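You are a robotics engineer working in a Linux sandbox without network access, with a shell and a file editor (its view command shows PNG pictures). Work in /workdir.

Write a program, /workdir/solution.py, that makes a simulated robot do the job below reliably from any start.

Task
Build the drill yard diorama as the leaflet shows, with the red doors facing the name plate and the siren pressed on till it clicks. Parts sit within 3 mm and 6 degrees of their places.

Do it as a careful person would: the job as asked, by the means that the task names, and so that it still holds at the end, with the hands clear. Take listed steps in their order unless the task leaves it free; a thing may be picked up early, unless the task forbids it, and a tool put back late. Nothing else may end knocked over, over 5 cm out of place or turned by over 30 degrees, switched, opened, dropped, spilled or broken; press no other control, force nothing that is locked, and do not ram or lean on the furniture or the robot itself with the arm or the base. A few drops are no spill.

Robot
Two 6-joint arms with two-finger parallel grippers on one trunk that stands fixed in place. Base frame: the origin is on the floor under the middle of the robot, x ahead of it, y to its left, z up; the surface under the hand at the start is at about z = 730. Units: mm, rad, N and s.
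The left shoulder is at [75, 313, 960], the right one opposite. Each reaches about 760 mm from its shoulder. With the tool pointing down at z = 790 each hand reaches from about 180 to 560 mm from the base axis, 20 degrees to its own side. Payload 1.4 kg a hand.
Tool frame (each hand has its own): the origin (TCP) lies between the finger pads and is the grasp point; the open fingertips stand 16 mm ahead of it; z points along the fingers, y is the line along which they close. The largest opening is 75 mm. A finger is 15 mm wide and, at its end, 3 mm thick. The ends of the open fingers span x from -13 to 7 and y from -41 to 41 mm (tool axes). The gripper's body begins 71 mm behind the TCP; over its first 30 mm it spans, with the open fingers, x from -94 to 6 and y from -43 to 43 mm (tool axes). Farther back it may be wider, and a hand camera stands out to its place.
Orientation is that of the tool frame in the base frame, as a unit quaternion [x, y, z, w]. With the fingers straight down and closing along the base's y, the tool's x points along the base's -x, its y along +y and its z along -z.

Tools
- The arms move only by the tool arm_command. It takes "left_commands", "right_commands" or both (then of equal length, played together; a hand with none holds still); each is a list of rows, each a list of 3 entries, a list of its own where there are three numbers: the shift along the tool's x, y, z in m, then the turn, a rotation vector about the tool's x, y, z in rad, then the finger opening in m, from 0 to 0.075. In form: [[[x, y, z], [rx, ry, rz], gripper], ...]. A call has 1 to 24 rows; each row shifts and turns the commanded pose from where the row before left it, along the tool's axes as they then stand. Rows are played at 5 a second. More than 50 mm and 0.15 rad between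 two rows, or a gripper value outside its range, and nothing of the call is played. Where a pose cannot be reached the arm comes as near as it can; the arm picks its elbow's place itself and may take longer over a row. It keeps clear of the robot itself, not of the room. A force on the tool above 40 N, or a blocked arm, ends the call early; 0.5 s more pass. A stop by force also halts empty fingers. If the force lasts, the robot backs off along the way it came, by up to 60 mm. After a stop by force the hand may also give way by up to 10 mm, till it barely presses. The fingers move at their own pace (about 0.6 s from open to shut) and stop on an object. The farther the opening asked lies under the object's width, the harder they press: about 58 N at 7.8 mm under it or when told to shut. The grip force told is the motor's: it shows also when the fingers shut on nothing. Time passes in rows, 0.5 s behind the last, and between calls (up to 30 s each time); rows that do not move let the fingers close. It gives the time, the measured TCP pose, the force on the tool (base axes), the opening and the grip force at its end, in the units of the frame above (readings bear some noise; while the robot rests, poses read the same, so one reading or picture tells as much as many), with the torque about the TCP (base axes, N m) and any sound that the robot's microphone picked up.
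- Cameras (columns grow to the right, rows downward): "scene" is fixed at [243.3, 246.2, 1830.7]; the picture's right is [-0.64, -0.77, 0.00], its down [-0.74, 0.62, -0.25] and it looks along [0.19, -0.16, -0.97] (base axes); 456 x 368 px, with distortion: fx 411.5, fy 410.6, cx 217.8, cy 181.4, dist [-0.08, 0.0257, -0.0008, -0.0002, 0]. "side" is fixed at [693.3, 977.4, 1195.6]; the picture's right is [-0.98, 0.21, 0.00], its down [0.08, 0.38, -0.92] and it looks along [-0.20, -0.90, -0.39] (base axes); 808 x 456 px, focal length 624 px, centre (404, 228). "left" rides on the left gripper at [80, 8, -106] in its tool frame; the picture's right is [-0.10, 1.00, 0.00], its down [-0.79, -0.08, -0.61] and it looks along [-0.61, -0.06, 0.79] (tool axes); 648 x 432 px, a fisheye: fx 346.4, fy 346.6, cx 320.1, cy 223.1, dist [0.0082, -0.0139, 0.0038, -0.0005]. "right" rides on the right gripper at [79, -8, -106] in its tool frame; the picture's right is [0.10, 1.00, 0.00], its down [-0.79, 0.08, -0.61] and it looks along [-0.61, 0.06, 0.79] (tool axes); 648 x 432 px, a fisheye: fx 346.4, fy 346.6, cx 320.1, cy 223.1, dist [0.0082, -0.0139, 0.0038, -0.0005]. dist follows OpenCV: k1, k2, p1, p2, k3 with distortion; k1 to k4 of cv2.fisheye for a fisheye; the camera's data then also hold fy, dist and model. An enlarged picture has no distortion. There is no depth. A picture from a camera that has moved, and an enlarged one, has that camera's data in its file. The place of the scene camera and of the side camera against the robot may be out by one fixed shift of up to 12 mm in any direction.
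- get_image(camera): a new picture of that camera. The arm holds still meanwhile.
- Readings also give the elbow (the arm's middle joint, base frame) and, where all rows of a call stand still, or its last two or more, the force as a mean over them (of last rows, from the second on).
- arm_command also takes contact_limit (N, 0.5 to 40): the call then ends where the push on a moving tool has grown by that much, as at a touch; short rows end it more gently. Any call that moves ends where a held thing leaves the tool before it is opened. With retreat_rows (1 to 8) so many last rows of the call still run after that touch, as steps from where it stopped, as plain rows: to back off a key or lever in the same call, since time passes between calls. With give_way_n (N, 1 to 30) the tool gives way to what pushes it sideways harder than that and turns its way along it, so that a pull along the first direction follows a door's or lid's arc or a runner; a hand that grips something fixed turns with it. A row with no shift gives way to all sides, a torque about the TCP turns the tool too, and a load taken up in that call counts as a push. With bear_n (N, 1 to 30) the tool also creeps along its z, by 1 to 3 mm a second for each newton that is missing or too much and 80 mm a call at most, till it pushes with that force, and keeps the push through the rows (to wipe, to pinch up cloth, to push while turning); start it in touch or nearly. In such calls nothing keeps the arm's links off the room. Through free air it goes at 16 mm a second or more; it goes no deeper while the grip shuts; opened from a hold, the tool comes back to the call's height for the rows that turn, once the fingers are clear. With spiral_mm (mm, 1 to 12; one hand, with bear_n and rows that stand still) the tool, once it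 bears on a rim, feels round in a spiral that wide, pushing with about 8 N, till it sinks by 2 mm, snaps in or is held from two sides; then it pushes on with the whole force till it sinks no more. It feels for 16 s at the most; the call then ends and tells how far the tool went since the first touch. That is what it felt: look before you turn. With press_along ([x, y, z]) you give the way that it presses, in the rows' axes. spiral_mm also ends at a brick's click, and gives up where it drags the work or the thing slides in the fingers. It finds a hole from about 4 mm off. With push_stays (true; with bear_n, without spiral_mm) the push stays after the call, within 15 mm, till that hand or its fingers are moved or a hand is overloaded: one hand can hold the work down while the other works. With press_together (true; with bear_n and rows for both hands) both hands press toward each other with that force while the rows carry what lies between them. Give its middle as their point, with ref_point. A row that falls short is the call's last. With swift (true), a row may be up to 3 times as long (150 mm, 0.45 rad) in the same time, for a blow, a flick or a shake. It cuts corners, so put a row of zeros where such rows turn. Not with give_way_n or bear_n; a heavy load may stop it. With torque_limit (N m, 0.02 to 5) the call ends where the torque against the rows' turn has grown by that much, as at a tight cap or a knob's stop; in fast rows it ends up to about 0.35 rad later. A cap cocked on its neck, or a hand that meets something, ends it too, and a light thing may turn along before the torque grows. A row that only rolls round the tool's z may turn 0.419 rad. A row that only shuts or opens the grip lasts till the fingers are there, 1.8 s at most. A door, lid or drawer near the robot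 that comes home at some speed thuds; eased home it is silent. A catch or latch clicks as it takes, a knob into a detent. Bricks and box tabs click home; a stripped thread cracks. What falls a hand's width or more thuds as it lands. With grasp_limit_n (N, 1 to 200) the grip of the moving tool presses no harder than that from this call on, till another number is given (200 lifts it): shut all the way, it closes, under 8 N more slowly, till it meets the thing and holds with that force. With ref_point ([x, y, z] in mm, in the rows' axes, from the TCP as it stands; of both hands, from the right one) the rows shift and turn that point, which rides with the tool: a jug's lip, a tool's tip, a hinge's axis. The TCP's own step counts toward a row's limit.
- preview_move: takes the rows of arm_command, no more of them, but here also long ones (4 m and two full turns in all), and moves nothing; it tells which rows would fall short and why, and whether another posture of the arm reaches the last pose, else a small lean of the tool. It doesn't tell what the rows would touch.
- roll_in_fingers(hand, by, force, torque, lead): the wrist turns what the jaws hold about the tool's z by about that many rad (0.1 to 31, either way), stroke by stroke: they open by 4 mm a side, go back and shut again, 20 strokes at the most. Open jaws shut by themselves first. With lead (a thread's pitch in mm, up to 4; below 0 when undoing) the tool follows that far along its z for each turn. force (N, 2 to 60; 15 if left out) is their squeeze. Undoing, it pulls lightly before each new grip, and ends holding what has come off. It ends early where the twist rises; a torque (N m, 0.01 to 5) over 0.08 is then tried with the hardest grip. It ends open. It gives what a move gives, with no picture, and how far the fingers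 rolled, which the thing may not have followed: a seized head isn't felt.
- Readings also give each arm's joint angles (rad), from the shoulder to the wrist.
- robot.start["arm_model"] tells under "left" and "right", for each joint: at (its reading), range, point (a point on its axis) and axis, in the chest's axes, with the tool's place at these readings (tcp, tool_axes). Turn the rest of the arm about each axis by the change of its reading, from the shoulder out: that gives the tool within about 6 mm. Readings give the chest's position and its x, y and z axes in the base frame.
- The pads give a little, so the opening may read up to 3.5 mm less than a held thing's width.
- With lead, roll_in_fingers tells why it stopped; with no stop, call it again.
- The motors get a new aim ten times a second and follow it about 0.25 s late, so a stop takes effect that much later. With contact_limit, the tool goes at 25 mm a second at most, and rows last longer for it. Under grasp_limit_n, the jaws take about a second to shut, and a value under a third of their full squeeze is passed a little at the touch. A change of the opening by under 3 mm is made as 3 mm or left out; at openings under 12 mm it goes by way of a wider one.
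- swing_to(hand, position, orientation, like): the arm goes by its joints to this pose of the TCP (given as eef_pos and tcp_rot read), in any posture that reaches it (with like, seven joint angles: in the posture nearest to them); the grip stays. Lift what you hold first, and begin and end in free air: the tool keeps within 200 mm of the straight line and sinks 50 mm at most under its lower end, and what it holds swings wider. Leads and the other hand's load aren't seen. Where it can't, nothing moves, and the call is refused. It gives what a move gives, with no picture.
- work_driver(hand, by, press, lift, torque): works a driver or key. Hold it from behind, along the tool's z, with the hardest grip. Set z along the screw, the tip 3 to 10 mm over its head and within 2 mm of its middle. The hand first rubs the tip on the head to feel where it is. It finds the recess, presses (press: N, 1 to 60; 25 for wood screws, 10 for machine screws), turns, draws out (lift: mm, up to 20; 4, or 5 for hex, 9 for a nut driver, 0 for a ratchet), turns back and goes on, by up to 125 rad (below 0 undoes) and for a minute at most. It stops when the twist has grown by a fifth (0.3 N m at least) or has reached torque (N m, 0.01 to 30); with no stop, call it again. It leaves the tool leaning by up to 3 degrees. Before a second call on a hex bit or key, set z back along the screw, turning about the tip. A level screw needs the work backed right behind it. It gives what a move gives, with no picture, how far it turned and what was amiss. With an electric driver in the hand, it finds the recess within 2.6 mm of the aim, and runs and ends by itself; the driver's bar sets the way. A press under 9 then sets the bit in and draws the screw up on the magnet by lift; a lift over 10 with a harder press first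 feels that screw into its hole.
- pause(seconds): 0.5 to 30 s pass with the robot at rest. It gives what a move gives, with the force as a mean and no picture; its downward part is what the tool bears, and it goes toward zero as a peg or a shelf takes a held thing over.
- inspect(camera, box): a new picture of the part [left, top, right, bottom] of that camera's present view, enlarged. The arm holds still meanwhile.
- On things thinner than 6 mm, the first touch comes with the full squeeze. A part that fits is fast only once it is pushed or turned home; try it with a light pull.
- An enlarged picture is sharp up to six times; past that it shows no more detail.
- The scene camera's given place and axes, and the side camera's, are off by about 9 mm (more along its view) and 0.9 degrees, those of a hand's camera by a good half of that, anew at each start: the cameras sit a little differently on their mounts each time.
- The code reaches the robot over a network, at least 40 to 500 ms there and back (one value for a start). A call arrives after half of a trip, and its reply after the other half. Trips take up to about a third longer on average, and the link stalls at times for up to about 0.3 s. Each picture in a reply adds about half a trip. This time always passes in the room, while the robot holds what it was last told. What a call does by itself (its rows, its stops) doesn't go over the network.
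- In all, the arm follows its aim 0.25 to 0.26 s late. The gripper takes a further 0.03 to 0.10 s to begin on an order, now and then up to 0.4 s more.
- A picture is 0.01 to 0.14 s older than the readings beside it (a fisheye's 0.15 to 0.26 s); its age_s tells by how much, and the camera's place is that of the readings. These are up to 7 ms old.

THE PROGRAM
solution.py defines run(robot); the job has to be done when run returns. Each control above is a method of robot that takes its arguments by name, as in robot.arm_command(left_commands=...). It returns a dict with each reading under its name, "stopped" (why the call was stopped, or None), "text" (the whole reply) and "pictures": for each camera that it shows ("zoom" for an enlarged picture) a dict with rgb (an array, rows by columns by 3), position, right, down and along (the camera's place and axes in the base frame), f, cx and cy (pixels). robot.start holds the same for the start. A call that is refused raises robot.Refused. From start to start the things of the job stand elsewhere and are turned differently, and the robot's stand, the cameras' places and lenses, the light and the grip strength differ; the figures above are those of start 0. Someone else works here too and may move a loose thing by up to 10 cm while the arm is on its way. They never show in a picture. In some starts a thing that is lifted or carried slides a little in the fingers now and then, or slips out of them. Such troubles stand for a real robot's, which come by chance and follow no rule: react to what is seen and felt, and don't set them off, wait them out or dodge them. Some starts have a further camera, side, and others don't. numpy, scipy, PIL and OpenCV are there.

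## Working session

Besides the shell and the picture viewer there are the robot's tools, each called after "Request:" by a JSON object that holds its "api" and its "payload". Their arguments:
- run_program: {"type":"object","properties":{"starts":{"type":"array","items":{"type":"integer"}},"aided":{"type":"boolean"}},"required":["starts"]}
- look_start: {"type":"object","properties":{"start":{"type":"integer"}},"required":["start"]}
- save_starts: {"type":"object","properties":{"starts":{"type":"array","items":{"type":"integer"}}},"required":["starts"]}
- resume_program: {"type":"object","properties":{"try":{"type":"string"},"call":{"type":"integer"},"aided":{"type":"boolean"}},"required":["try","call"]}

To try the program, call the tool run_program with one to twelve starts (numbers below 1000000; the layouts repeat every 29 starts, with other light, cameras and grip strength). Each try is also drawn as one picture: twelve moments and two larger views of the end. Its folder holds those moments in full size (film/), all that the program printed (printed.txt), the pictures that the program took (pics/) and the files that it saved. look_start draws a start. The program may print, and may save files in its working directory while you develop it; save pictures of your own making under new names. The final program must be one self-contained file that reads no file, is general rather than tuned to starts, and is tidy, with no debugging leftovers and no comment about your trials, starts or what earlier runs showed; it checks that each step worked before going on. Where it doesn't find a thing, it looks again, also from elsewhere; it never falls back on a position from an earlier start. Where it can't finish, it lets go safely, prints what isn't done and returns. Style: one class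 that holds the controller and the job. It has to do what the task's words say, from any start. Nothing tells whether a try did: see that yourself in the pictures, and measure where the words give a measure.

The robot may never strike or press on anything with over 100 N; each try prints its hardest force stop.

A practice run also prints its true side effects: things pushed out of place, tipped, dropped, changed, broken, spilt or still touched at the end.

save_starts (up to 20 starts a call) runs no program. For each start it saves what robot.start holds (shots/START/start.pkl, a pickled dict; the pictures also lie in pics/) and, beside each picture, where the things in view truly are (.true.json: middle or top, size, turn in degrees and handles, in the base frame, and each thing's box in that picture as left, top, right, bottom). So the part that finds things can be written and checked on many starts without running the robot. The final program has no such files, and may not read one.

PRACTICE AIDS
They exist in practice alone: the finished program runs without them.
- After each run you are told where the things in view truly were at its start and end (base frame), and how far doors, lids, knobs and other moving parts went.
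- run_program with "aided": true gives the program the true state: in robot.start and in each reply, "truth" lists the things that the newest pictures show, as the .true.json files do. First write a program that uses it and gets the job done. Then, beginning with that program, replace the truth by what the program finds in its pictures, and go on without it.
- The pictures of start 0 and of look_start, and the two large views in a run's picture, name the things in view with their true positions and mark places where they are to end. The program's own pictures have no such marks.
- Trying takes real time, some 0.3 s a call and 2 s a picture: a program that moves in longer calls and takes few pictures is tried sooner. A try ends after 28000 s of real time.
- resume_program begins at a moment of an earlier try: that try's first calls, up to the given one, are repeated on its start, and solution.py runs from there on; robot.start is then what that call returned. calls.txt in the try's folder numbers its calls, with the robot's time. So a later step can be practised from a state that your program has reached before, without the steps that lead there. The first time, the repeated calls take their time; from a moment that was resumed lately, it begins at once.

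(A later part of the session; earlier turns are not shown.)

```bash
cd /workdir; cat src/c_vision.py src/d_arm.py
```

```text
# ---------------------------------------------------------------- pictures

def view_of(picture):
    """A picture with its camera; T is the camera's pose: right, down, along and place."""
    axes = np.array([picture["right"], picture["down"], picture["along"]], float).T
    return Bag(rgb=picture["rgb"], T=pose(Rotation.from_matrix(axes).as_matrix(), picture["position"]),
               f=np.array([picture["f"], picture.get("fy", picture["f"])]),
               c=np.array([picture["cx"], picture["cy"]]) - 0.5,
               model=picture.get("model"), dist=picture.get("dist"), blurred={}, cast=np.zeros(3))


def bend(view, r):
    """How far from the picture's middle, in focal lengths, a ray of slope r lands."""
    k = view.dist
    if view.model == "fisheye":
        t = np.arctan(r)
        return t * (1 + t**2 * (k[0] + t**2 * (k[1] + t**2 * (k[2] + t**2 * k[3]))))
    if view.model == "radial":
        return r * (1 + k[0] * r**2 + k[1] * r**4)
    return r


def project(view, points):
    p = (np.asarray(points, float) - view.T[:3, 3]) @ view.T[:3, :3]
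    slope = p[..., :2] / np.maximum(p[..., 2:], 1e-3)
    r = norm(slope)[..., None] + 1e-9
    return slope / r * bend(view, r) * view.f + view.c


def rays_through(view, pixels):
    flat = (np.asarray(pixels, float) - view.c) / view.f
    slopes = np.tan(np.linspace(0, 1.4, 400))
    r = np.interp(norm(flat), bend(view, slopes), slopes)[..., None]
    return unit(np.concatenate([unit(flat) * r, np.ones_like(r)], -1)) @ view.T[:3, :3].T


def inside(view, pixels, margin=0):
    size = np.array(view.rgb.shape[1::-1])
    return ((pixels >= margin) & (pixels <= size - 1 - margin)).all(-1)


def sample(view, pixels, step=1.0):
    """The picture's colours at a table of pixels, smoothed to suit their spacing."""
    level = int(round(2 * np.log2(max(step, 1))))
    if level not in view.blurred:
        view.blurred[level] = cv2.GaussianBlur(view.rgb.astype(np.float32), (0, 0), 0.55 * 2 ** (level / 2))
    return cv2.remap(view.blurred[level], pixels.astype(np.float32), None, cv2.INTER_LINEAR,
                     borderMode=cv2.BORDER_REPLICATE)


def cast(things, eye, rays):
    """For rays from one point: how far each goes, the shaded colour it meets and that thing's number."""
    depth = np.full(len(rays), np.inf)
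    colour = np.full((len(rays), 3), 140.0)
    which = np.full(len(rays), -1)
    for number, (form, T) in enumerate(things):
        origin, local = at(inv(T), eye), rays @ T[:3, :3] + 1e-9
        low, high = (form.low - origin) / local, (form.high - origin) / local
        enter, leave = np.minimum(low, high).max(1), np.maximum(low, high).min(1)
        near = np.flatnonzero((enter <= leave) & (leave > 0) & (enter < depth))
        if not len(near):
            continue
        slant = (form.planes[:, :3] @ local[near].T).astype(np.float32)
        reach = -(form.planes @ np.r_[origin, 1]).astype(np.float32)[:, None] / slant
        enter = np.maximum.reduceat(np.where(slant < 0, reach, -np.inf), form.starts)
        leave = np.minimum.reduceat(np.where(slant > 0, reach, np.inf), form.starts)
        first = enter[~form.hole]
        for start, end in zip(enter[form.hole], leave[form.hole]):
            first = np.where((start < first + 0.05) & (first < end), end, first)
        first = np.where((first < leave[~form.hole]) & (first > 0), first, np.inf)
        piece, first = np.flatnonzero(~form.hole)[first.argmin(0)], first.min(0)
        hit = first < depth[near]
        own = (form.owner[:, None] == piece[hit]) | form.hole[form.owner, None]
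        plane = ((reach[:, hit] == first[hit]) & own).argmax(0)
        up = form.planes[plane, :3] @ T[2, :3] * np.where(form.hole[form.owner[plane]], -1, 1)
        depth[near[hit]], which[near[hit]] = first[hit], number
        colour[near[hit]] = form.colours[plane] * (0.72 + 0.28 * up)[:, None]
    return depth, colour, which


def edge_points(view, things, others, step, most):
    """Points on the things' visible edges, with the colours expected across each."""
    eye = view.T[:3, 3]
    ends = []
    for form, T in things:
        facing = np.einsum("eij,ej->ei", form.edges[:, 2:], at(inv(T), eye) - form.edges[:, 0]) > 0
        shown = form.sharp & (facing.any(1) | form.hollow) | (facing[:, 0] != facing[:, 1]) & ~form.hollow
        ends.append(at(T, form.edges[shown, :2].reshape(-1, 3)).reshape(-1, 2, 3))
    a, b = np.vstack(ends).transpose(1, 0, 2)
    length = norm(unit(a - eye) - unit(b - eye)) * view.f[0]
    total = np.cumsum(length)
    marks = np.arange(0.5, min(total[-1] / (2 * step), 6 * most)) * max(2 * step, total[-1] / (6 * most))
    edge = np.minimum(np.searchsorted(total, marks), len(a) - 1)
    points = b[edge] + (a - b)[edge] * ((total[edge] - marks) / length[edge])[:, None]
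    keep = np.flatnonzero(inside(view, project(view, points), 3 * step))
    distance = norm(points[keep] - eye)
    for forms, give in ((things, 0.25), (others, 3)):
        shown = cast(forms, eye, unit(points[keep] - eye))[0] > distance - give
        keep, distance = keep[shown], distance[shown]
    keep = keep[np.linspace(0, len(keep) - 1, min(len(keep), most)).astype(int)]
    points, tangent = points[keep], unit(b - a)[edge[keep]]
    normal = unit(np.cross(points - eye, tangent))
    pitch = norm(points - eye) * step / view.f[0]
    across = points[:, None] + (normal * pitch[:, None])[:, None] * np.arange(-2.5, 3)[:, None]
    rays = unit(across.reshape(-1, 3) - eye)
    (depth, colours, _), (behind, background, _) = cast(things, eye, rays), cast(others, eye, rays)
    colours = np.where((depth < behind + 3)[:, None], colours, background).reshape(-1, 6, 3)
    return Bag(points=points, tangent=tangent, normal=normal, pitch=pitch, colours=colours)


OPPONENT = np.array([[0.33, 0.33, 0.33], [2.7, -2.7, 0], [1.25, 1.25, -2.5]], np.float32).T


def edge_likeness(view, e, step, reach):
    """How well the picture matches each expected edge, for shifts of -reach to reach steps across it."""
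    pixel = project(view, e.points)
    across = project(view, e.points + e.normal * e.pitch[:, None]) - pixel
    along = unit(project(view, e.points + e.tangent * 0.1) - pixel) * 1.5 * step
    line = pixel[:, None] + across[:, None] * np.arange(-reach - 3.5, reach + 4)[:, None]
    seen = sum(sample(view, line + along[:, None] * k, step) for k in (-1, 0, 1)) / 3
    window = np.lib.stride_tricks.sliding_window_view
    level = window(seen.mean(2), 8, 1).mean(2) + 12
    seen = window(np.diff(seen, axis=1) @ OPPONENT, 7, 1)
    steps = np.pad(np.diff(e.colours, axis=1) @ OPPONENT, ((0, 0), (2, 2), (0, 0)))
    wanted = 0.3 * steps[:, :-2] + 0.4 * steps[:, 1:-1] + 0.3 * steps[:, 2:]
    wanted = (wanted / (e.colours.mean((1, 2)) + 12)[:, None, None]).transpose(0, 2, 1)
    strength = (wanted**2).sum((1, 2))
    match = np.einsum("nsck,nck->ns", seen, wanted) / level
    energy = np.einsum("nsck,nsck->ns", seen, seen) / level**2
    likeness = np.maximum(2 * match / (strength[:, None] + energy + 0.001), 0) ** 2
    return likeness * inside(view, line[:, 4:-3]), strength / (strength + 0.01)


DRAWS = np.random.default_rng(0).normal(size=(3000, 6)) * np.linspace(0, 1.4, 3000)[:, None] ** 0.3


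def settle(likeness, weight, slopes, rest, pull, twist, width):
    """From a first twist on, draw the edges to the likeliest shifts nearby. Returns twist and information."""
    shifts = np.arange(likeness.shape[1]) - likeness.shape[1] // 2
    for width in np.geomspace(max(width, 1.0), 0.9, 7):
        near = likeness * np.exp(-0.5 * ((shifts - (slopes @ twist)[:, None]) / width) ** 2)
        mass = near.sum(1) + 1e-9
        goal = slopes @ twist + 1.5 * (near @ shifts / mass - slopes @ twist)
        trust = weight * near.max(1) ** 2 / (near.max(1) + 0.1)
        trust *= min(1, 60 / (trust.sum() + 1e-9)) / (0.45 * width) ** 2
        information = slopes.T @ (slopes * trust[:, None])
        twist = np.linalg.solve(information + pull, slopes.T @ (trust * goal) + pull @ rest)
    return twist, information


def fit(view, things, others, pivot, prior, most=260):
    """Move the things as one, within the prior covariance, till their edges match the picture.

    Returns the motion, its twist about the pivot, the picture's information on that twist,
    how much edge is in view and the share of it that matches (0 to 1).
    """
    pull = np.linalg.inv(prior)
    motion, twist, doubt = np.eye(4), np.zeros(6), prior
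    result = Bag(motion=motion, twist=twist, information=np.zeros((6, 6)), edges=0.0, match=0.0)
    scale = view.f[0] / np.mean([norm(T[:3, 3] - view.T[:3, 3]) for _, T in things])
    size = max(np.sort(form.high - form.low)[1] for form, _ in things) * scale
    finest = max(1.0, min(scale / 4, size / 30))
    step = finest
    for stage in range(3):
        moved = [(form, motion @ T) for form, T in things]
        centre = pivot + twist[:3]
        if stage == 0:
            lever = norm(things[0][1][:3, 3] - pivot) + size / scale / 2
            doubt_px = scale * np.sqrt(max(np.diag(prior)[:3]) + max(np.diag(prior)[3:]) * lever**2)
            step = np.clip(doubt_px / 5, finest, max(size / 22, finest))
        else:
            step = max(finest, step / 2.2) if stage == 1 else finest
        e = edge_points(view, moved, others, step, most if stage else most * 2 // 3)
        if len(e.points) < 8:
            return result
        slopes = np.c_[e.normal, np.cross(e.points - centre, e.normal)] / e.pitch[:, None]
        sway = np.sqrt(np.einsum("ni,ij,nj->n", slopes, doubt, slopes))
        reach = int(np.clip(2.5 * sway.max(), 6, 45))
        likeness, weight = edge_likeness(view, e, step, reach)
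        firsts, width = [np.zeros(6)], 2.0 if stage == 1 else 1.3
        if stage == 0 and sway.mean() > 1.2:
            width = np.clip(sway.mean() / 4, 1.2, 3)
            soft = cv2.GaussianBlur(likeness.astype(np.float32), (int(4 * width) | 1, 1), width * 0.8)
            soft = np.pad(soft * weight[:, None].astype(np.float32), ((0, 0), (1, 1)))
            draws = DRAWS @ np.linalg.cholesky(prior).T
            column = np.clip((slopes @ draws.T + reach + 1.5).astype(np.int32), 0, 2 * reach + 2)
            firsts = draws[np.argsort(-np.take_along_axis(soft, column, 1).sum(0))[:6]]
        best = None
        for first in firsts:
            change, information = settle(likeness, weight, slopes, -twist, pull, first, width)
            column = np.clip(slopes @ change + reach, 0, 2 * reach)
            close = np.exp(-0.5 * ((np.arange(2 * reach + 1) - column[:, None]) / 1.2) ** 2)
            match = weight @ (likeness * close).max(1) / (weight.sum() + 1e-9)
            merit = match - 0.004 * (twist + change) @ pull @ (twist + change)
            if best is None or merit > best[0]:
                best = merit, match, change, information
        _, match, change, information = best
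        motion = about(centre, change) @ motion
        twist = np.r_[at(motion, pivot) - pivot, turn_of(motion)]
        doubt = np.linalg.inv(information + pull)
    error, span = 0.12 + 0.2 / scale, np.ptp(e.points, axis=0).max()  # errors that all edges may share
    ray = unit(e.points.mean(0) - view.T[:3, 3])
    shared = spread(error, error / span / DEG)
    shared[:3, :3] += np.outer(ray, ray) * (2.5 * error * view.f[0] / scale / span) ** 2
    damping = np.linalg.inv(np.eye(6) + information @ shared)
    twist = np.linalg.solve(damping @ information + pull, damping @ (information + pull) @ twist)
    return Bag(motion=about(pivot, twist), twist=twist, information=damping @ information, edges=weight.sum(), match=match)


def tints(rgb):
    """Brightness, red against green and yellow against blue, as logarithms."""
    return np.log(np.asarray(rgb, np.float32) + 8) @ np.array([[1 / 3, 1, 0.5], [1 / 3, -1, 0.5], [1 / 3, 0, -1]], np.float32)


TINT_SCALE = np.array([0.3, 0.14, 0.16], np.float32)


def seen_tints(view, points, grain):
    """The tints that a table of points shows, over spots of grain mm, freed of the camera's colour cast."""
    step = grain * view.f[0] / norm(points - view.T[:3, 3]).mean()
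    return tints(sample(view, project(view, points), step)) - view.cast


def balance(view, things, plain):
    """Take the picture's colour cast from where it shows the thing with the number plain."""
    height, width = view.rgb.shape[:2]
    pixels = np.stack(np.meshgrid(np.linspace(5, width - 5, 28), np.linspace(5, height - 5, 24)), -1)
    _, colour, which = cast(things, view.T[:3, 3], rays_through(view, pixels).reshape(-1, 3))
    if (which == plain).sum() > 25:
        view.cast = np.median((tints(sample(view, pixels, 2)).reshape(-1, 3) - tints(colour))[which == plain], 0)


def agreement(view, sort, T, others):
    """The share of a thing that is in plain view, and the share of that which has the right colours."""
    eye = view.T[:3, 3]
    spots = at(T, sort.form.low + SPOTS * (sort.form.high - sort.form.low))
    rays = unit(spots - eye)
    depth, colour, which = cast([(sort.form, T)], eye, rays)
    own = which == 0
    shown = own & (cast(others, eye, rays)[0] > depth) & inside(view, project(view, spots))
    if shown.sum() < 12:
        return 0.0, 0.0
    wanted, seen = tints(colour[shown]), seen_tints(view, spots[None, shown], 1.5)[0]
    wanted[:, 0] += np.clip(np.median(seen[:, 0] - wanted[:, 0]), -0.25, 0)  # it may lie in shade
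    wanted[:, 1:] *= np.clip((seen * wanted)[:, 1:].sum() / ((wanted[:, 1:] ** 2).sum() + 1e-6), 1, 1.5)
    off = (seen - wanted) / np.hypot(TINT_SCALE, wanted * (0, 0.2, 0.2))
    return shown.sum() / own.sum(), np.exp(-(off**2).sum(1) / 8).mean()


SPOTS = np.random.default_rng(1).random((500, 3))


def level_grid(centre, half, cell):
    xs, ys = (np.arange(-(h // cell), h // cell + 1) * cell for h in np.ones(2) * half)
    return centre + np.stack([*np.meshgrid(xs, ys), np.zeros((len(ys), len(xs)))], -1)


def patches(view, sort, centre, half, known, count):
    """The likeliest places, on a level around the centre, where a sort's key colour shows outside known things."""
    cell = np.clip(sort.radius / 25, 1.5, 5)
    grid, eye = level_grid(centre, half, cell), view.T[:3, 3]
    off = seen_tints(view, grid, 1.5)[..., None, :] - tints(np.multiply([sort.key, GREY, CLOTH], 0.95))
    sharp = norm(off / (0.3, 0.04, 0.04))
    coarse = grid[::3, ::3]
    free = cast(known, eye, unit(coarse.reshape(-1, 3) - eye))[2].reshape(coarse.shape[:2]) < 0
    free = cv2.resize(cv2.erode(free.astype(np.uint8), np.ones((3, 3))), grid.shape[1::-1])
    likeness = np.exp(-0.5 * norm(off[..., 0, :] / TINT_SCALE) ** 2) * (sharp.argmin(-1) == 0)
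    likeness *= free * inside(view, project(view, grid))
    width = min(sort.radius, 1.5 * sort.form.high[0]) / cell
    heat = cv2.GaussianBlur(likeness.astype(np.float32), (0, 0), width / 2)
    peaks = np.argwhere((heat == cv2.dilate(heat, np.ones((int(width) | 1,) * 2))) & (heat > 0.008))
    return [grid[i, j] for i, j in sorted(peaks, key=lambda p: -heat[p[0], p[1]])[:count]]


def guesses(view, sort, rest, centre, half, ground, count=2):
    """The poses of a thing, lying in one way on the level of the centre, whose drawings best match the picture."""
    cell, eye = max(sort.radius / 16, 1.0), view.T[:3, 3]
    middle = at(rest, sort.middle)
    grid = level_grid(centre + Z * middle[2], np.add(half, 1.2 * sort.radius), cell)
    seen = np.ascontiguousarray(seen_tints(view, grid, cell) / TINT_SCALE, np.float32)
    patch = level_grid(centre + Z * middle[2], 1.2 * sort.radius, cell / 2)
    size = (len(patch) + 1) // 2
    rays = unit(patch.reshape(-1, 3) - eye)
    behind = cast(ground, eye, rays)[1]
    period = 360 // len(sort.turns) if abs(rest[2, 2]) > 0.99 else 360
    found = []
    for yaw in np.arange(0, period, 15):
        T = shift(centre) @ spin(Z, yaw * DEG) @ shift(-middle[0], -middle[1], 0) @ rest
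        _, colour, which = cast([(sort.form, T)], eye, rays)
        drawn = np.where(which[:, None] == 0, colour, behind).reshape(patch.shape).astype(np.float32)
        drawn = tints(cv2.GaussianBlur(drawn, (0, 0), 1.1)[::2, ::2]) / TINT_SCALE
        mask = cv2.dilate((which == 0).reshape(patch.shape[:2]).astype(np.uint8), np.ones((11, 11)))[::2, ::2]
        score = np.nan_to_num(cv2.matchTemplate(seen, drawn, cv2.TM_CCOEFF_NORMED, mask=mask), posinf=0)
        i, j = np.unravel_index(score.argmax(), score.shape)
        found.append((score[i, j], shift(grid[i + size // 2, j + size // 2] - centre - Z * middle[2]) @ T))
    return sorted(found, key=lambda guess: -guess[0])[:count]


def mosaic(whole, parts):
    """Enlarged pictures of one camera, joined into a single one."""
    f = parts[0].f
    corners = np.array([(corner - p.c) / p.f * f for p in parts for corner in (np.zeros(2), p.rgb.shape[1::-1])])
    size = tuple(np.ptp(corners, axis=0).astype(int))
    view = Bag(T=whole.T, f=f, c=-corners.min(0), model=None, dist=None, blurred={}, cast=whole.cast)
    pixels = np.stack(np.meshgrid(*map(np.arange, size)), -1)
    view.rgb = sample(whole, project(whole, whole.T[:3, 3] + rays_through(view, pixels))).astype(np.uint8)
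    for p in parts:
        warp = np.c_[np.diag(f / p.f), view.c - p.c * f / p.f]
        cv2.warpAffine(p.rgb, warp, size, view.rgb, borderMode=cv2.BORDER_TRANSPARENT)
    return view


# ---------------------------------------------------------------- arms (mm, rad)

SIDES = {"left": 1, "right": -1}
AXES = np.array([Z, Y, Y, Y, X, Z])
UPPER_ARM, FOREARM, WRIST, HAND = 264, (245, 60), 74, np.array([-44, 0, -166.3])
LINKS = [np.eye(4), shift(20, 0, 0), shift(0, 0, UPPER_ARM) @ spin(Y, -np.pi / 2),
         shift(FOREARM[0], 0, FOREARM[1]) @ spin(Y, -np.pi / 2), shift(0, 0, -WRIST), np.eye(4)]
LOW = np.array([-1.6, -1.3, 0.38, -1.536, -1.536, -2.059])
HIGH = np.array([1.6, 2.05, 2.9, 1.536, 1.536, 2.059])
STIFFNESS = np.array([80, 80, 80, 10, 10, 10]) * 1000.0  # N mm per rad
FRICTION = np.array([5, 23, 13, 10, 13, 13]) / 1000  # how far a joint trails its command
JERK = np.array([2.5, 3.5, 4.5, 2.5, 2.5, 2.5]) / 1000  # how exactly it stops
LIFT = np.eye(6)[1]  # the joint that lowers the tool


def shoulder(side):
    return np.array([60, 300 * side, 960.0])


def links(side, joints):
    """The frames of the six links and of the tool, for one posture or a stack of postures."""
    frames = [shift(shoulder(side))]
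    for k, (link, axis) in enumerate(zip(LINKS, AXES)):
        frames.append(frames[-1] @ link @ spin(axis, joints[..., k]))
    return frames[1:] + [frames[-1] @ shift(HAND) @ DOWN]


def tool_at(side, joints):
    return links(side, joints)[-1]


def jacobian(side, joints, pivot):
    frames = np.array(links(side, joints)[:6])
    axes = np.einsum("kij,kj->ki", frames[:, :3, :3], AXES)
    return np.c_[np.cross(axes, pivot - frames[:, :3, 3]), axes].T


def joints_for(side, T):
    """The posture for a pose of the tool, or for a stack of them; not a number where it is too far."""
    level = T @ DOWN
    wrist = at(level, -HAND) - shoulder(side)
    yaw = np.arctan2(wrist[..., 1], wrist[..., 0])
    M = spin(Z, -yaw) @ level
    pitch = np.arctan2(M[..., 0, 2], M[..., 2, 2])
    out = norm(wrist[..., :2]) - LINKS[1][0, 3] + WRIST * np.sin(pitch)
    up = wrist[..., 2] + WRIST * np.cos(pitch)
    fore = np.hypot(*FOREARM)
    cosine = (out**2 + up**2 - UPPER_ARM**2 - fore**2) / (2 * UPPER_ARM * fore)
    bent = np.arccos(np.where(abs(cosine) <= 1, cosine, np.nan))
    lean = np.arctan2(out, up) - np.arctan2(fore * np.sin(bent), UPPER_ARM + fore * cosine)
    elbow = bent + np.arctan2(FOREARM[1], FOREARM[0])
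    return np.stack([yaw, lean, elbow, pitch - lean - elbow + np.pi, -np.arcsin(np.clip(M[..., 1, 2], -1, 1)),
                     np.arctan2(M[..., 1, 0], M[..., 1, 1])], -1)


def friction(side, joints):
    """The joints' friction; that of the lifting joint grows with the arm's reach."""
    reach = norm(links(side, joints)[4][..., :2, 3] - shoulder(side)[:2])
    return FRICTION * (1 + LIFT * (reach[..., None] / 400 - 1))


def strain(joints):
    """A cost that grows near the joints' ends and is infinite past them."""
    room = np.nan_to_num(np.minimum(joints - LOW, HIGH - joints), nan=-1)
    return np.where(room.min(-1) > 0.035, (np.maximum(1 - room / 0.3, 0) ** 2).sum(-1), np.inf)


def hand_balls(inner, outer):
    """Balls (x, y, z, radius) in the tool's frame that cover the hand while its opening changes."""
    levels = np.array(FINGER)[::-1]
    balls = [(x, y, -72, 14) for x in (-5, -44, -83) for y in (-32, 0, 32)]
    balls += [(-44, 0, z, 33) for z in (-100, -133, -166)] + [(-80, 0, -98, 16), (88, 0, -117, 23)]
    balls += [(x, 0, -117, 11) for x in (0, 20, 40, 60)]
    for z in (16, 10, 2, -9, -20, -30, -40, -50, -60):
        back, near, far = (np.interp(z, levels[:, 0], column) for column in levels.T[1:])
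        balls += [(x, side * y, z, 0) for x in np.linspace(FINGER_FRONT, back, 2 + int(-back / 22))
                  for y in (inner / 2 + near, outer / 2 + far) for side in (-1, 1)]
    return np.array(balls)


def arm_balls(side, joints, hand):
    """The middles of the balls that cover a whole arm, and their radii."""
    frames = links(side, joints)
    fore = [(x, 0, FOREARM[1], 38) for x in (65, 125, 185, 245)]
    parts = ((frames[2], np.array(fore)), (frames[3], np.array([(0, 0, -40, 38), (55, 0, -WRIST, 38)])), (frames[6], hand))
    return (np.concatenate([at(T, balls[:, :3]) for T, balls in parts], -2),
            np.concatenate([balls[:, 3] for _, balls in parts]))


def gap_to(things, points, radii=0.0, most=40):
    """For each set of balls, the least gap to the blocks of the things (kind, pose), up to a most."""
    gap = np.full(len(points), float(most))
    if not len(points):
        return gap
    pad = np.max(radii) + most
    low, high = points.min(1) - pad, points.max(1) + pad
    for sort, T in things:
        for block in sort.blocks:
            middle, half = at(T, block.mean(0)), (block[1] - block[0]) / 2
            extent = abs(T[:3, :3]) @ half
            near = ((low < middle + extent) & (high > middle - extent)).all(1)
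            beyond = abs((points[near] - middle) @ T[:3, :3]) - half
            a, b, c = np.moveaxis(beyond, -1, 0)
            outside = np.sqrt(np.maximum(a, 0) ** 2 + np.maximum(b, 0) ** 2 + np.maximum(c, 0) ** 2)
            distance = outside + np.minimum(np.maximum(np.maximum(a, b), c), 0)
            gap[near] = np.minimum(gap[near], (distance - radii).min(1))
    return gap


def opening_for(sort):
    return min(75, sort.width + 20)


def grasps_of(sort):
    """The tool's poses in a part's frame for holding it, and for taking it.

    A part that is out of reach otherwise is taken askew; it turns into the hold `settled` as the fingers shut.
    """
    if sort.grasps is None:
        lowest = min(z for _, z in sort.spots)
        spots = list(itertools.product(sort.sides, sort.spots, np.arange(-180, 180, 7.5)))
        places = np.array([spin(Z, side * DEG) @ shift(x, 0, z) for side, (x, z), _ in spots])
        leans = spin(Y, np.array([lean for *_, lean in spots]) * DEG) @ DOWN @ shift(-PINCH)
        x, z = np.array([spot for _, spot, _ in spots]).T

        def clear(tools, opening):
            balls = hand_balls(opening, opening)
            return gap_to([(sort, np.eye(4))], at(tools, balls[:, :3]), balls[:, 3]) > 3

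        held = clear(places @ leans, sort.width + 12)
        places, leans, x, z = places[held], leans[held], x[held], z[held]
        takes, settled, extra = [], [], []
        for yaw, roll in itertools.product(*(np.unique(np.linspace(-most, most, 5)) for most in sort.slants)):
            tools = places @ spin(Z, yaw * DEG) @ spin(X, roll * DEG) @ leans
            fits = np.flatnonzero(clear(tools, 75) & (z > lowest) if yaw or roll else np.ones(len(z)))
            takes, settled = takes + [tools[fits]], settled + [fits]
            extra += [3.5 * bool(yaw or roll) + (yaw**2 + roll**2) / 150] * len(fits)
        sort.grasps = Bag(holds=places @ leans, costs=(x / sort.form.high[0]) ** 2 + 1.5 * (z - lowest) / sort.form.high[2],
                          takes=np.vstack(takes), settled=np.concatenate(settled), extra=np.array(extra))
    return sort.grasps
```

```bash
cd /workdir; cat src/e_belief.py src/f_motion.py
```

```text
# ---------------------------------------------------------------- the job

JOINT_OFFSETS = np.array([0.8, 2, 2, 2.4, 0.8, 2.4]) * DEG  # how far a joint may lie from its reading
JOINT_PLAY = np.array([0.12, 0.12, 0.14, 0.16, 0.14, 0.25]) * DEG  # the part of that which changes with each move
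PARKED = {"left": (0.6, -0.36, 2.2, 1.3, 0, -0.8), "right": (-0.1, -0.36, 2.2, 1.3, 0, -0.8)}
CARRYING_GRIP, PRESSING_GRIP = 40, 58  # N
CLICKS = ("click", "snap")  # what the microphone makes of the siren's catch
HOVER = 4.5  # mm over the mouth of a seat
REGRASP = 6  # the cost of setting a part down on the way, against those of strain and of narrow gaps
WORKPLACE = (470, 270)  # half the length and width of the area around the board in which parts are sought


class Builder:
    """Builds the diorama with whichever arm suits each part.

    Arms, cameras and things are nodes, each with a pose in its parent's frame. One Kalman filter holds the
    doubt about them all, so every picture both places the things and corrects the arms' readings.
    """

    def __init__(self, robot):
        self.robot = robot
        self.nodes, self.doubt = [], np.zeros((0, 0))
        self.arms = [self.add_arm(name) for name in SIDES]
        self.scene = self.add_camera("scene", None, spread(12, 0.7))
        self.trunk = self.add_thing(TRUNK, known=True)
        self.board = self.add_thing(BOARD)
        self.table, self.base = self.add_thing(TABLE, self.board), self.add_thing(BASE, self.board)
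        self.leaflet = self.add_thing(LEAFLET)
        self.parts = [self.add_thing(sort)
                      for sort in (BUTT, SHELL, ROOF, STOREY, STOREY, STOREY, DECK, SIREN, POST, POST)]
        self.steps, self.tried, self.surveyed, self.reviewed = [], [], False, False
        for sort, below, site, depth, play in STEPS:
            self.steps.append(Bag(sort=sort, below=None if below is None else self.steps[below], site=shift(site),
                                  depth=depth, play=play, part=None))

    # ------------------------------------------------------------ what is where

    def add_node(self, doubt, parent=None, **traits):
        slot = slice(len(self.doubt), len(self.doubt) + len(doubt))
        self.doubt = block_diag(self.doubt, doubt)
        self.nodes.append(Bag(**{"T": np.eye(4), "side": 0, "sort": None, **traits}, slot=slot, parent=parent))
        return self.nodes[-1]

    def add_arm(self, name):
        arm = self.add_node(np.diag(np.r_[JOINT_OFFSETS, JOINT_PLAY] ** 2), name=name, side=SIDES[name],
                            errors=np.zeros(12), sag=np.zeros(6), drag=np.ones(6), opening=75.0, load=None)
        self.read(arm, self.robot.start)
        arm.command = arm.joints
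        arm.camera = self.add_camera(name, arm, spread(4.6, 0.4))
        return arm

    def add_camera(self, name, arm, doubt):
        lens = view_of(self.robot.start["pictures"][name])
        T = inv(tool_at(arm.side, arm.joints)) @ lens.T if arm else lens.T
        return self.add_node(doubt, arm, name=name, lens=lens, T=T, mount=T)

    def add_thing(self, sort, parent=None, known=False):
        return self.add_node(spread(0.01, 0.001), parent, sort=sort, plain=sort, known=known,
                             faces=np.zeros((4, 3)), hints=[], sought=0, absent=False, clicked=False)

    def posture(self, arm):
        return arm.joints + arm.errors[:6] + arm.errors[6:]

    def where(self, node):
        if node.side:
            return tool_at(node.side, self.posture(node))
        return self.where(node.parent) @ node.T if node.parent else node.T

    def move_node(self, node, T, doubt, parent=None):
        """Believe a thing to be at the pose T, with a doubt of its own given in the room's axes."""
        frame = self.where(parent) if parent else np.eye(4)
        axes = np.kron(np.eye(2), frame[:3, :3])
        node.T, node.parent, node.known = inv(frame) @ T, parent, True
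        self.doubt[node.slot], self.doubt[:, node.slot] = 0, 0
        self.doubt[node.slot, node.slot] = axes.T @ doubt @ axes

    def loosen(self, node, mm, degrees):
        self.doubt[node.slot, node.slot] += spread(mm, degrees)

    def slopes(self, node, pivot):
        """How a node's pose, as a twist about the pivot, depends on all the filter's unknowns."""
        slopes = self.slopes(node.parent, pivot) if node.parent else np.zeros((6, len(self.doubt)))
        if node.side:
            slopes[:, node.slot] = np.tile(jacobian(node.side, self.posture(node), pivot), 2)
        else:
            R = self.where(node.parent)[:3, :3] if node.parent else np.eye(3)
            slopes[:, node.slot] = np.block([[R, skew(self.where(node)[:3, 3] - pivot) @ R], [0 * R, R]])
        return slopes

    def correct(self, slopes, twist, information):
        """Take in a fit whose prior was the filter's own doubt."""
        gain = self.doubt @ slopes.T
        prior = slopes @ gain
        change = gain @ np.linalg.solve(prior, twist)
        self.doubt -= gain @ information @ np.linalg.inv(np.eye(6) + prior @ information) @ gain.T
        self.doubt = (self.doubt + self.doubt.T) / 2
        for node in self.nodes:
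            if node.side:
                node.errors += change[node.slot]
                continue
            step, axis = change[node.slot], node.T[:3, 2]
            if node.sort and node.sort.round:
                step[3:] -= axis * (axis @ step[3:])
            node.T = about(node.T[:3, 3], step) @ node.T

    def things(self, *without):
        return [node for node in self.nodes if node.sort and node.known and not any(node is n for n in without)]

    def obstacles(self, *without):
        return [(thing.sort, self.where(thing)) for thing in self.things(*without)]

    def scenery(self, camera, *without):
        """All that may show in a camera's picture, as forms with poses."""
        forms = [(sort.form, T) for sort, T in self.obstacles(*without)]
        arm = camera.parent
        return forms + [(fingers(round(arm.width)), self.where(arm))] if arm else forms

    # ------------------------------------------------------------ moving

    def read(self, arm, reply):
        raw, side = reply[f"{arm.name}_joint angles"], arm.side
        joints = np.array([-side * raw[0], raw[1], raw[3], raw[4], side * (raw[5] - np.pi / 2), side * raw[6]])
        tip = tool_at(side, joints)[:3, 3]
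        arm.joints = joints + np.linalg.pinv(jacobian(side, joints, tip)[:3], 0.02) @ (reply[f"{arm.name}_eef_pos"] - tip)
        arm.width, arm.force = reply[f"{arm.name}_grip_width"], np.array(reply[f"{arm.name}_wrist_force"])

    def send(self, arm, commands, **options):
        """Play commanded postures, in as many rows and calls as they need. Returns the replies' text."""
        postures = [arm.command]
        for goal in commands:
            step = twist_between(*tool_at(arm.side, np.array([postures[-1], goal])))
            postures += list(np.linspace(postures[-1], goal, int(max(norm(step[:3]) / 46, norm(step[3:]) / 0.14)) + 2)[1:])
        poses = tool_at(arm.side, np.array(postures))
        rows = [[(T[:3, 3] / 1000).tolist(), turn_of(T).tolist(), arm.opening / 1000] for T in inv(poses[:-1]) @ poses[1:]]
        text = ""
        for first in range(0, len(rows), 24):
            before = arm.joints
            reply = self.robot.arm_command(**{f"{arm.name}_commands": rows[first:first + 24]}, **options)
            self.read(arm, reply)
            self.shake(arm, np.abs(arm.joints - before))
            arm.command = arm.joints if reply["stopped"] else postures[min(first + 24, len(rows))]
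            text += reply["text"]
            if "out of reach" in text and norm(tool_at(arm.side, arm.command)[:3, 3] - reply[f"{arm.name}_eef_pos"]) > 30:
                arm.command = arm.joints + arm.sag
                raise RuntimeError(f"the {arm.name} arm does not reach that far")
            if reply["stopped"]:
                if arm.load and "left the tool" in reply["stopped"]:
                    self.lose(arm.load)
                raise RuntimeError(f"the {arm.name} arm was stopped: {reply['stopped']}")
        return text

    def shake(self, arm, travel):
        """The farther a joint has moved, the less of what was known about its play still holds."""
        keep = np.exp(-travel / (travel + 0.01) * 0.5 - travel / 0.3)
        play = np.arange(arm.slot.start + 6, arm.slot.stop)
        arm.errors[6:] *= keep
        self.doubt[play] *= keep[:, None]
        self.doubt[:, play] *= keep
        self.doubt[play, play] += (1 - keep**2) * JOINT_PLAY**2

    def follow(self, arm, path, pace=36, free=True):
        """Go along true postures, at so many mm a row, each joint led by as much as its friction holds it back."""
        path = np.vstack([self.posture(arm), path])
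        poses = tool_at(arm.side, path)
        steps = np.array([twist_between(A, B) for A, B in zip(poses, poses[1:])])
        way = np.r_[0, np.cumsum(np.maximum(norm(steps[:, :3]), 280 * norm(steps[:, 3:])) + 1e-6)]
        count = int(way[-1] / pace + 2.2)
        marks = np.cumsum(np.minimum(np.minimum(np.arange(count) + 1.0, count - np.arange(count) - 0.3), 2.2))
        goals = np.array([np.interp(marks / marks[-1] * way[-1], way, angles) for angles in path.T]).T
        goals += arm.joints - path[0]
        senses = np.sign(np.diff(goals, axis=0, prepend=[arm.joints]).round(5))
        commands = goals + arm.sag + senses * arm.drag * friction(arm.side, goals)
        self.send(arm, [*commands, commands[-1]])
        if free:
            if np.abs(goals[-1] - arm.joints).max() > 0.1:
                self.ease(arm)
                raise RuntimeError(f"the {arm.name} arm is held back")
            missed = np.clip(goals[-1] - arm.joints, -0.02, 0.02)
            arm.sag = np.clip(arm.sag + 0.45 * missed * abs(senses[-1]), -0.04, 0.04)
            arm.drag = np.clip(arm.drag + 0.12 * missed * senses[-1] / FRICTION, 0.5, 1.7)

    def line(self, arm, *goals, pace=14):
        """Take the tool straight to a pose, or from pose to pose."""
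        poses = [self.where(arm)]
        for T in goals:
            count = int(norm(T[:3, 3] - poses[-1][:3, 3]) / 8) + 2
            poses += [blend(poses[-1], T, share) for share in np.linspace(0, 1, count)[1:]]
        path = joints_for(arm.side, np.array(poses[1:]))
        if np.isnan(path).any():
            raise RuntimeError(f"the {arm.name} arm does not reach that far")
        self.follow(arm, np.clip(path - self.offsets(arm), LOW, HIGH) + self.offsets(arm), pace)

    def rise(self, arm, mm):
        self.follow(arm, self.raised(arm, self.posture(arm), self.where(arm)[2, 3] + mm), 14)

    def offsets(self, arm):
        return self.posture(arm) - arm.joints

    def sinking(self, arm, point):
        """How the lifting joint turns, and how a point then moves, for each mm that it lowers the point."""
        way = jacobian(arm.side, self.posture(arm), point)[:3] @ LIFT
        return LIFT / -way[2], way / -way[2]

    def nudge(self, arm, now, goal, slack, way=-Z):
        """The joint steps that best bring a pose that rides with the tool to its goal, and the present miss.

        A joint that starts to move stops inexactly, so those that are not needed stay stuck.
        slack is the miss that does not matter, in mm and degrees: across the way, along it, in tilt and about z.
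        """
        shear = np.eye(6)
        shear[:2, 2] = way[:2]
        weights = shear / np.array([slack[0], slack[0], slack[1], slack[2] * DEG, slack[2] * DEG, slack[3] * DEG])[:, None]
        miss, slopes = weights @ twist_between(now, goal), weights @ jacobian(arm.side, self.posture(arm), now[:3, 3])
        options = []
        for used in itertools.product((0, 1), repeat=6):
            columns = slopes * used
            step = np.linalg.solve(columns.T @ columns + 30 * np.eye(6), columns.T @ miss)
            step = np.clip(arm.joints + step, np.minimum(LOW, arm.joints), np.maximum(HIGH, arm.joints)) - arm.joints
            options.append((((miss - slopes @ step) ** 2).sum() + 0.6 * ((columns * JERK) ** 2).sum(), step))
        return min(options, key=lambda option: option[0])[1], norm(miss)

    def grip(self, arm, opening, **options):
        arm.opening = opening
        self.send(arm, [arm.command] * 2, **options)

    def ease(self, arm):
        """Stop pushing on whatever the tool touches."""
        self.send(arm, [arm.joints + arm.sag] * 2)

    def gaps(self, arm, postures, hand, obstacles):
        """For each posture, the gap between the arm and the obstacles, the trunk or the parked other arm."""
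        other = next(other for other in self.arms if other is not arm)
        robot = [(GUARD, np.eye(4)), (PARKED_HAND, tool_at(other.side, np.array(PARKED[other.name])))]
        return np.concatenate([np.minimum(gap_to(obstacles, *arm_balls(arm.side, batch, hand)),
                                          gap_to(robot, *arm_balls(arm.side, batch - self.offsets(arm), hand)))
                               for batch in np.array_split(postures, len(postures) // 1000 + 1)])

    def raised(self, arm, joints, z):
        """A posture like the given one with the tool at least so high, drawn in or leant as far as that takes."""
        T = tool_at(arm.side, joints)
        if z <= T[2, 3]:
            return joints
        out, across = spin(Z, joints[0])[:3, :2].T
        changes = list(itertools.product((0, 20, 45, 80, 130, -40), (0, 12, 25, 40)))
        poses = np.array([about(T[:3, 3], np.r_[Z * (z - T[2, 3]) - out * back, -across * lean * DEG]) @ T
                          for back, lean in changes])
        postures = joints_for(arm.side, poses)
        costs = 0.2 * strain(postures - self.offsets(arm)) + np.abs(changes) @ (1 / 50, 1 / 15)
        return postures[costs.argmin()] if np.isfinite(costs.min()) else joints

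    def ways(self, arm, start, goal):
        """Ways between two postures, the lowest first, but none down among the parts while one of them is lost."""
        A, B = tool_at(arm.side, np.array([start, goal]))
        low, high = sorted((A[2, 3], B[2, 3]))
        floor = TABLE_Z + (0 if all(part.known for part in self.parts) else 120)
        for rise, back in itertools.product((0, 25, 55), (75, 115)):  # a load stays low till it is beside a high goal
            z, top = max(A[2, 3] + rise, floor), shift(back * unit((A - B)[:3, 3] * (1, 1, 0))) @ B
            stops = joints_for(arm.side, np.array([shift(0, 0, z - B[2, 3]) @ top, top]))
            if arm.load and B[2, 3] > z + 50 and np.isfinite(strain(stops - self.offsets(arm))).all():
                yield [start, self.raised(arm, start, z), *stops, goal]
        if low > floor:
            yield [start, goal]
        for rise in (0, 25, 50, 85, 130, 190):
            z = max(min(high + rise, low + 260), floor)
            yield [start, self.raised(arm, start, z), self.raised(arm, goal, z), goal]

    def travel(self, arm, goal, opening=None, parking=False):
        """Go to a posture by the lowest way that keeps the arm and its load clear of everything."""
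        if np.isnan(goal).any():
            raise RuntimeError(f"the {arm.name} arm does not reach that far")
        for other in self.arms:
            if other is not arm and not parking:
                self.park(other)
        opening = arm.opening if opening is None or arm.load else opening
        hand = hand_balls(*((arm.width,) * 2 if arm.load else sorted((arm.width, opening))))
        if arm.load:
            hand = np.r_[hand, np.pad(at(arm.load.T, arm.load.sort.skin), ((0, 0), (0, 1)))]
        start, obstacles = self.posture(arm), self.obstacles(arm.load)
        ends = tool_at(arm.side, np.array([start, goal]))[:, :2, 3]
        ways = []
        for stops in self.ways(arm, start, goal):
            path = np.vstack([np.linspace(a, b, int(np.abs(b - a).max() / 0.025) + 2) for a, b in zip(stops, stops[1:])])
            gaps = self.gaps(arm, path, hand, obstacles)
            away = norm(tool_at(arm.side, path)[:, None, :2, 3] - ends)
            wanted = np.minimum((gaps[[0, -1]] - 2 + 0.2 * away).min(1), 18)
            ways.append(((gaps - wanted).min(), (gaps - np.minimum(wanted, 5)).min(), path))
            if ways[-1][0] >= 0:
                break
        _, spare, path = max(ways, key=lambda way: min(way[0], 0) + 3 * min(way[1], 0))
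        if spare < -2:
            raise RuntimeError(f"the {arm.name} arm has no free way")
        arm.opening = opening
        self.follow(arm, path)

    def park(self, arm):
        goal = np.array(PARKED[arm.name])
        if np.abs(arm.joints - goal).max() > 0.1:
            self.travel(arm, goal + self.offsets(arm), parking=True)
```

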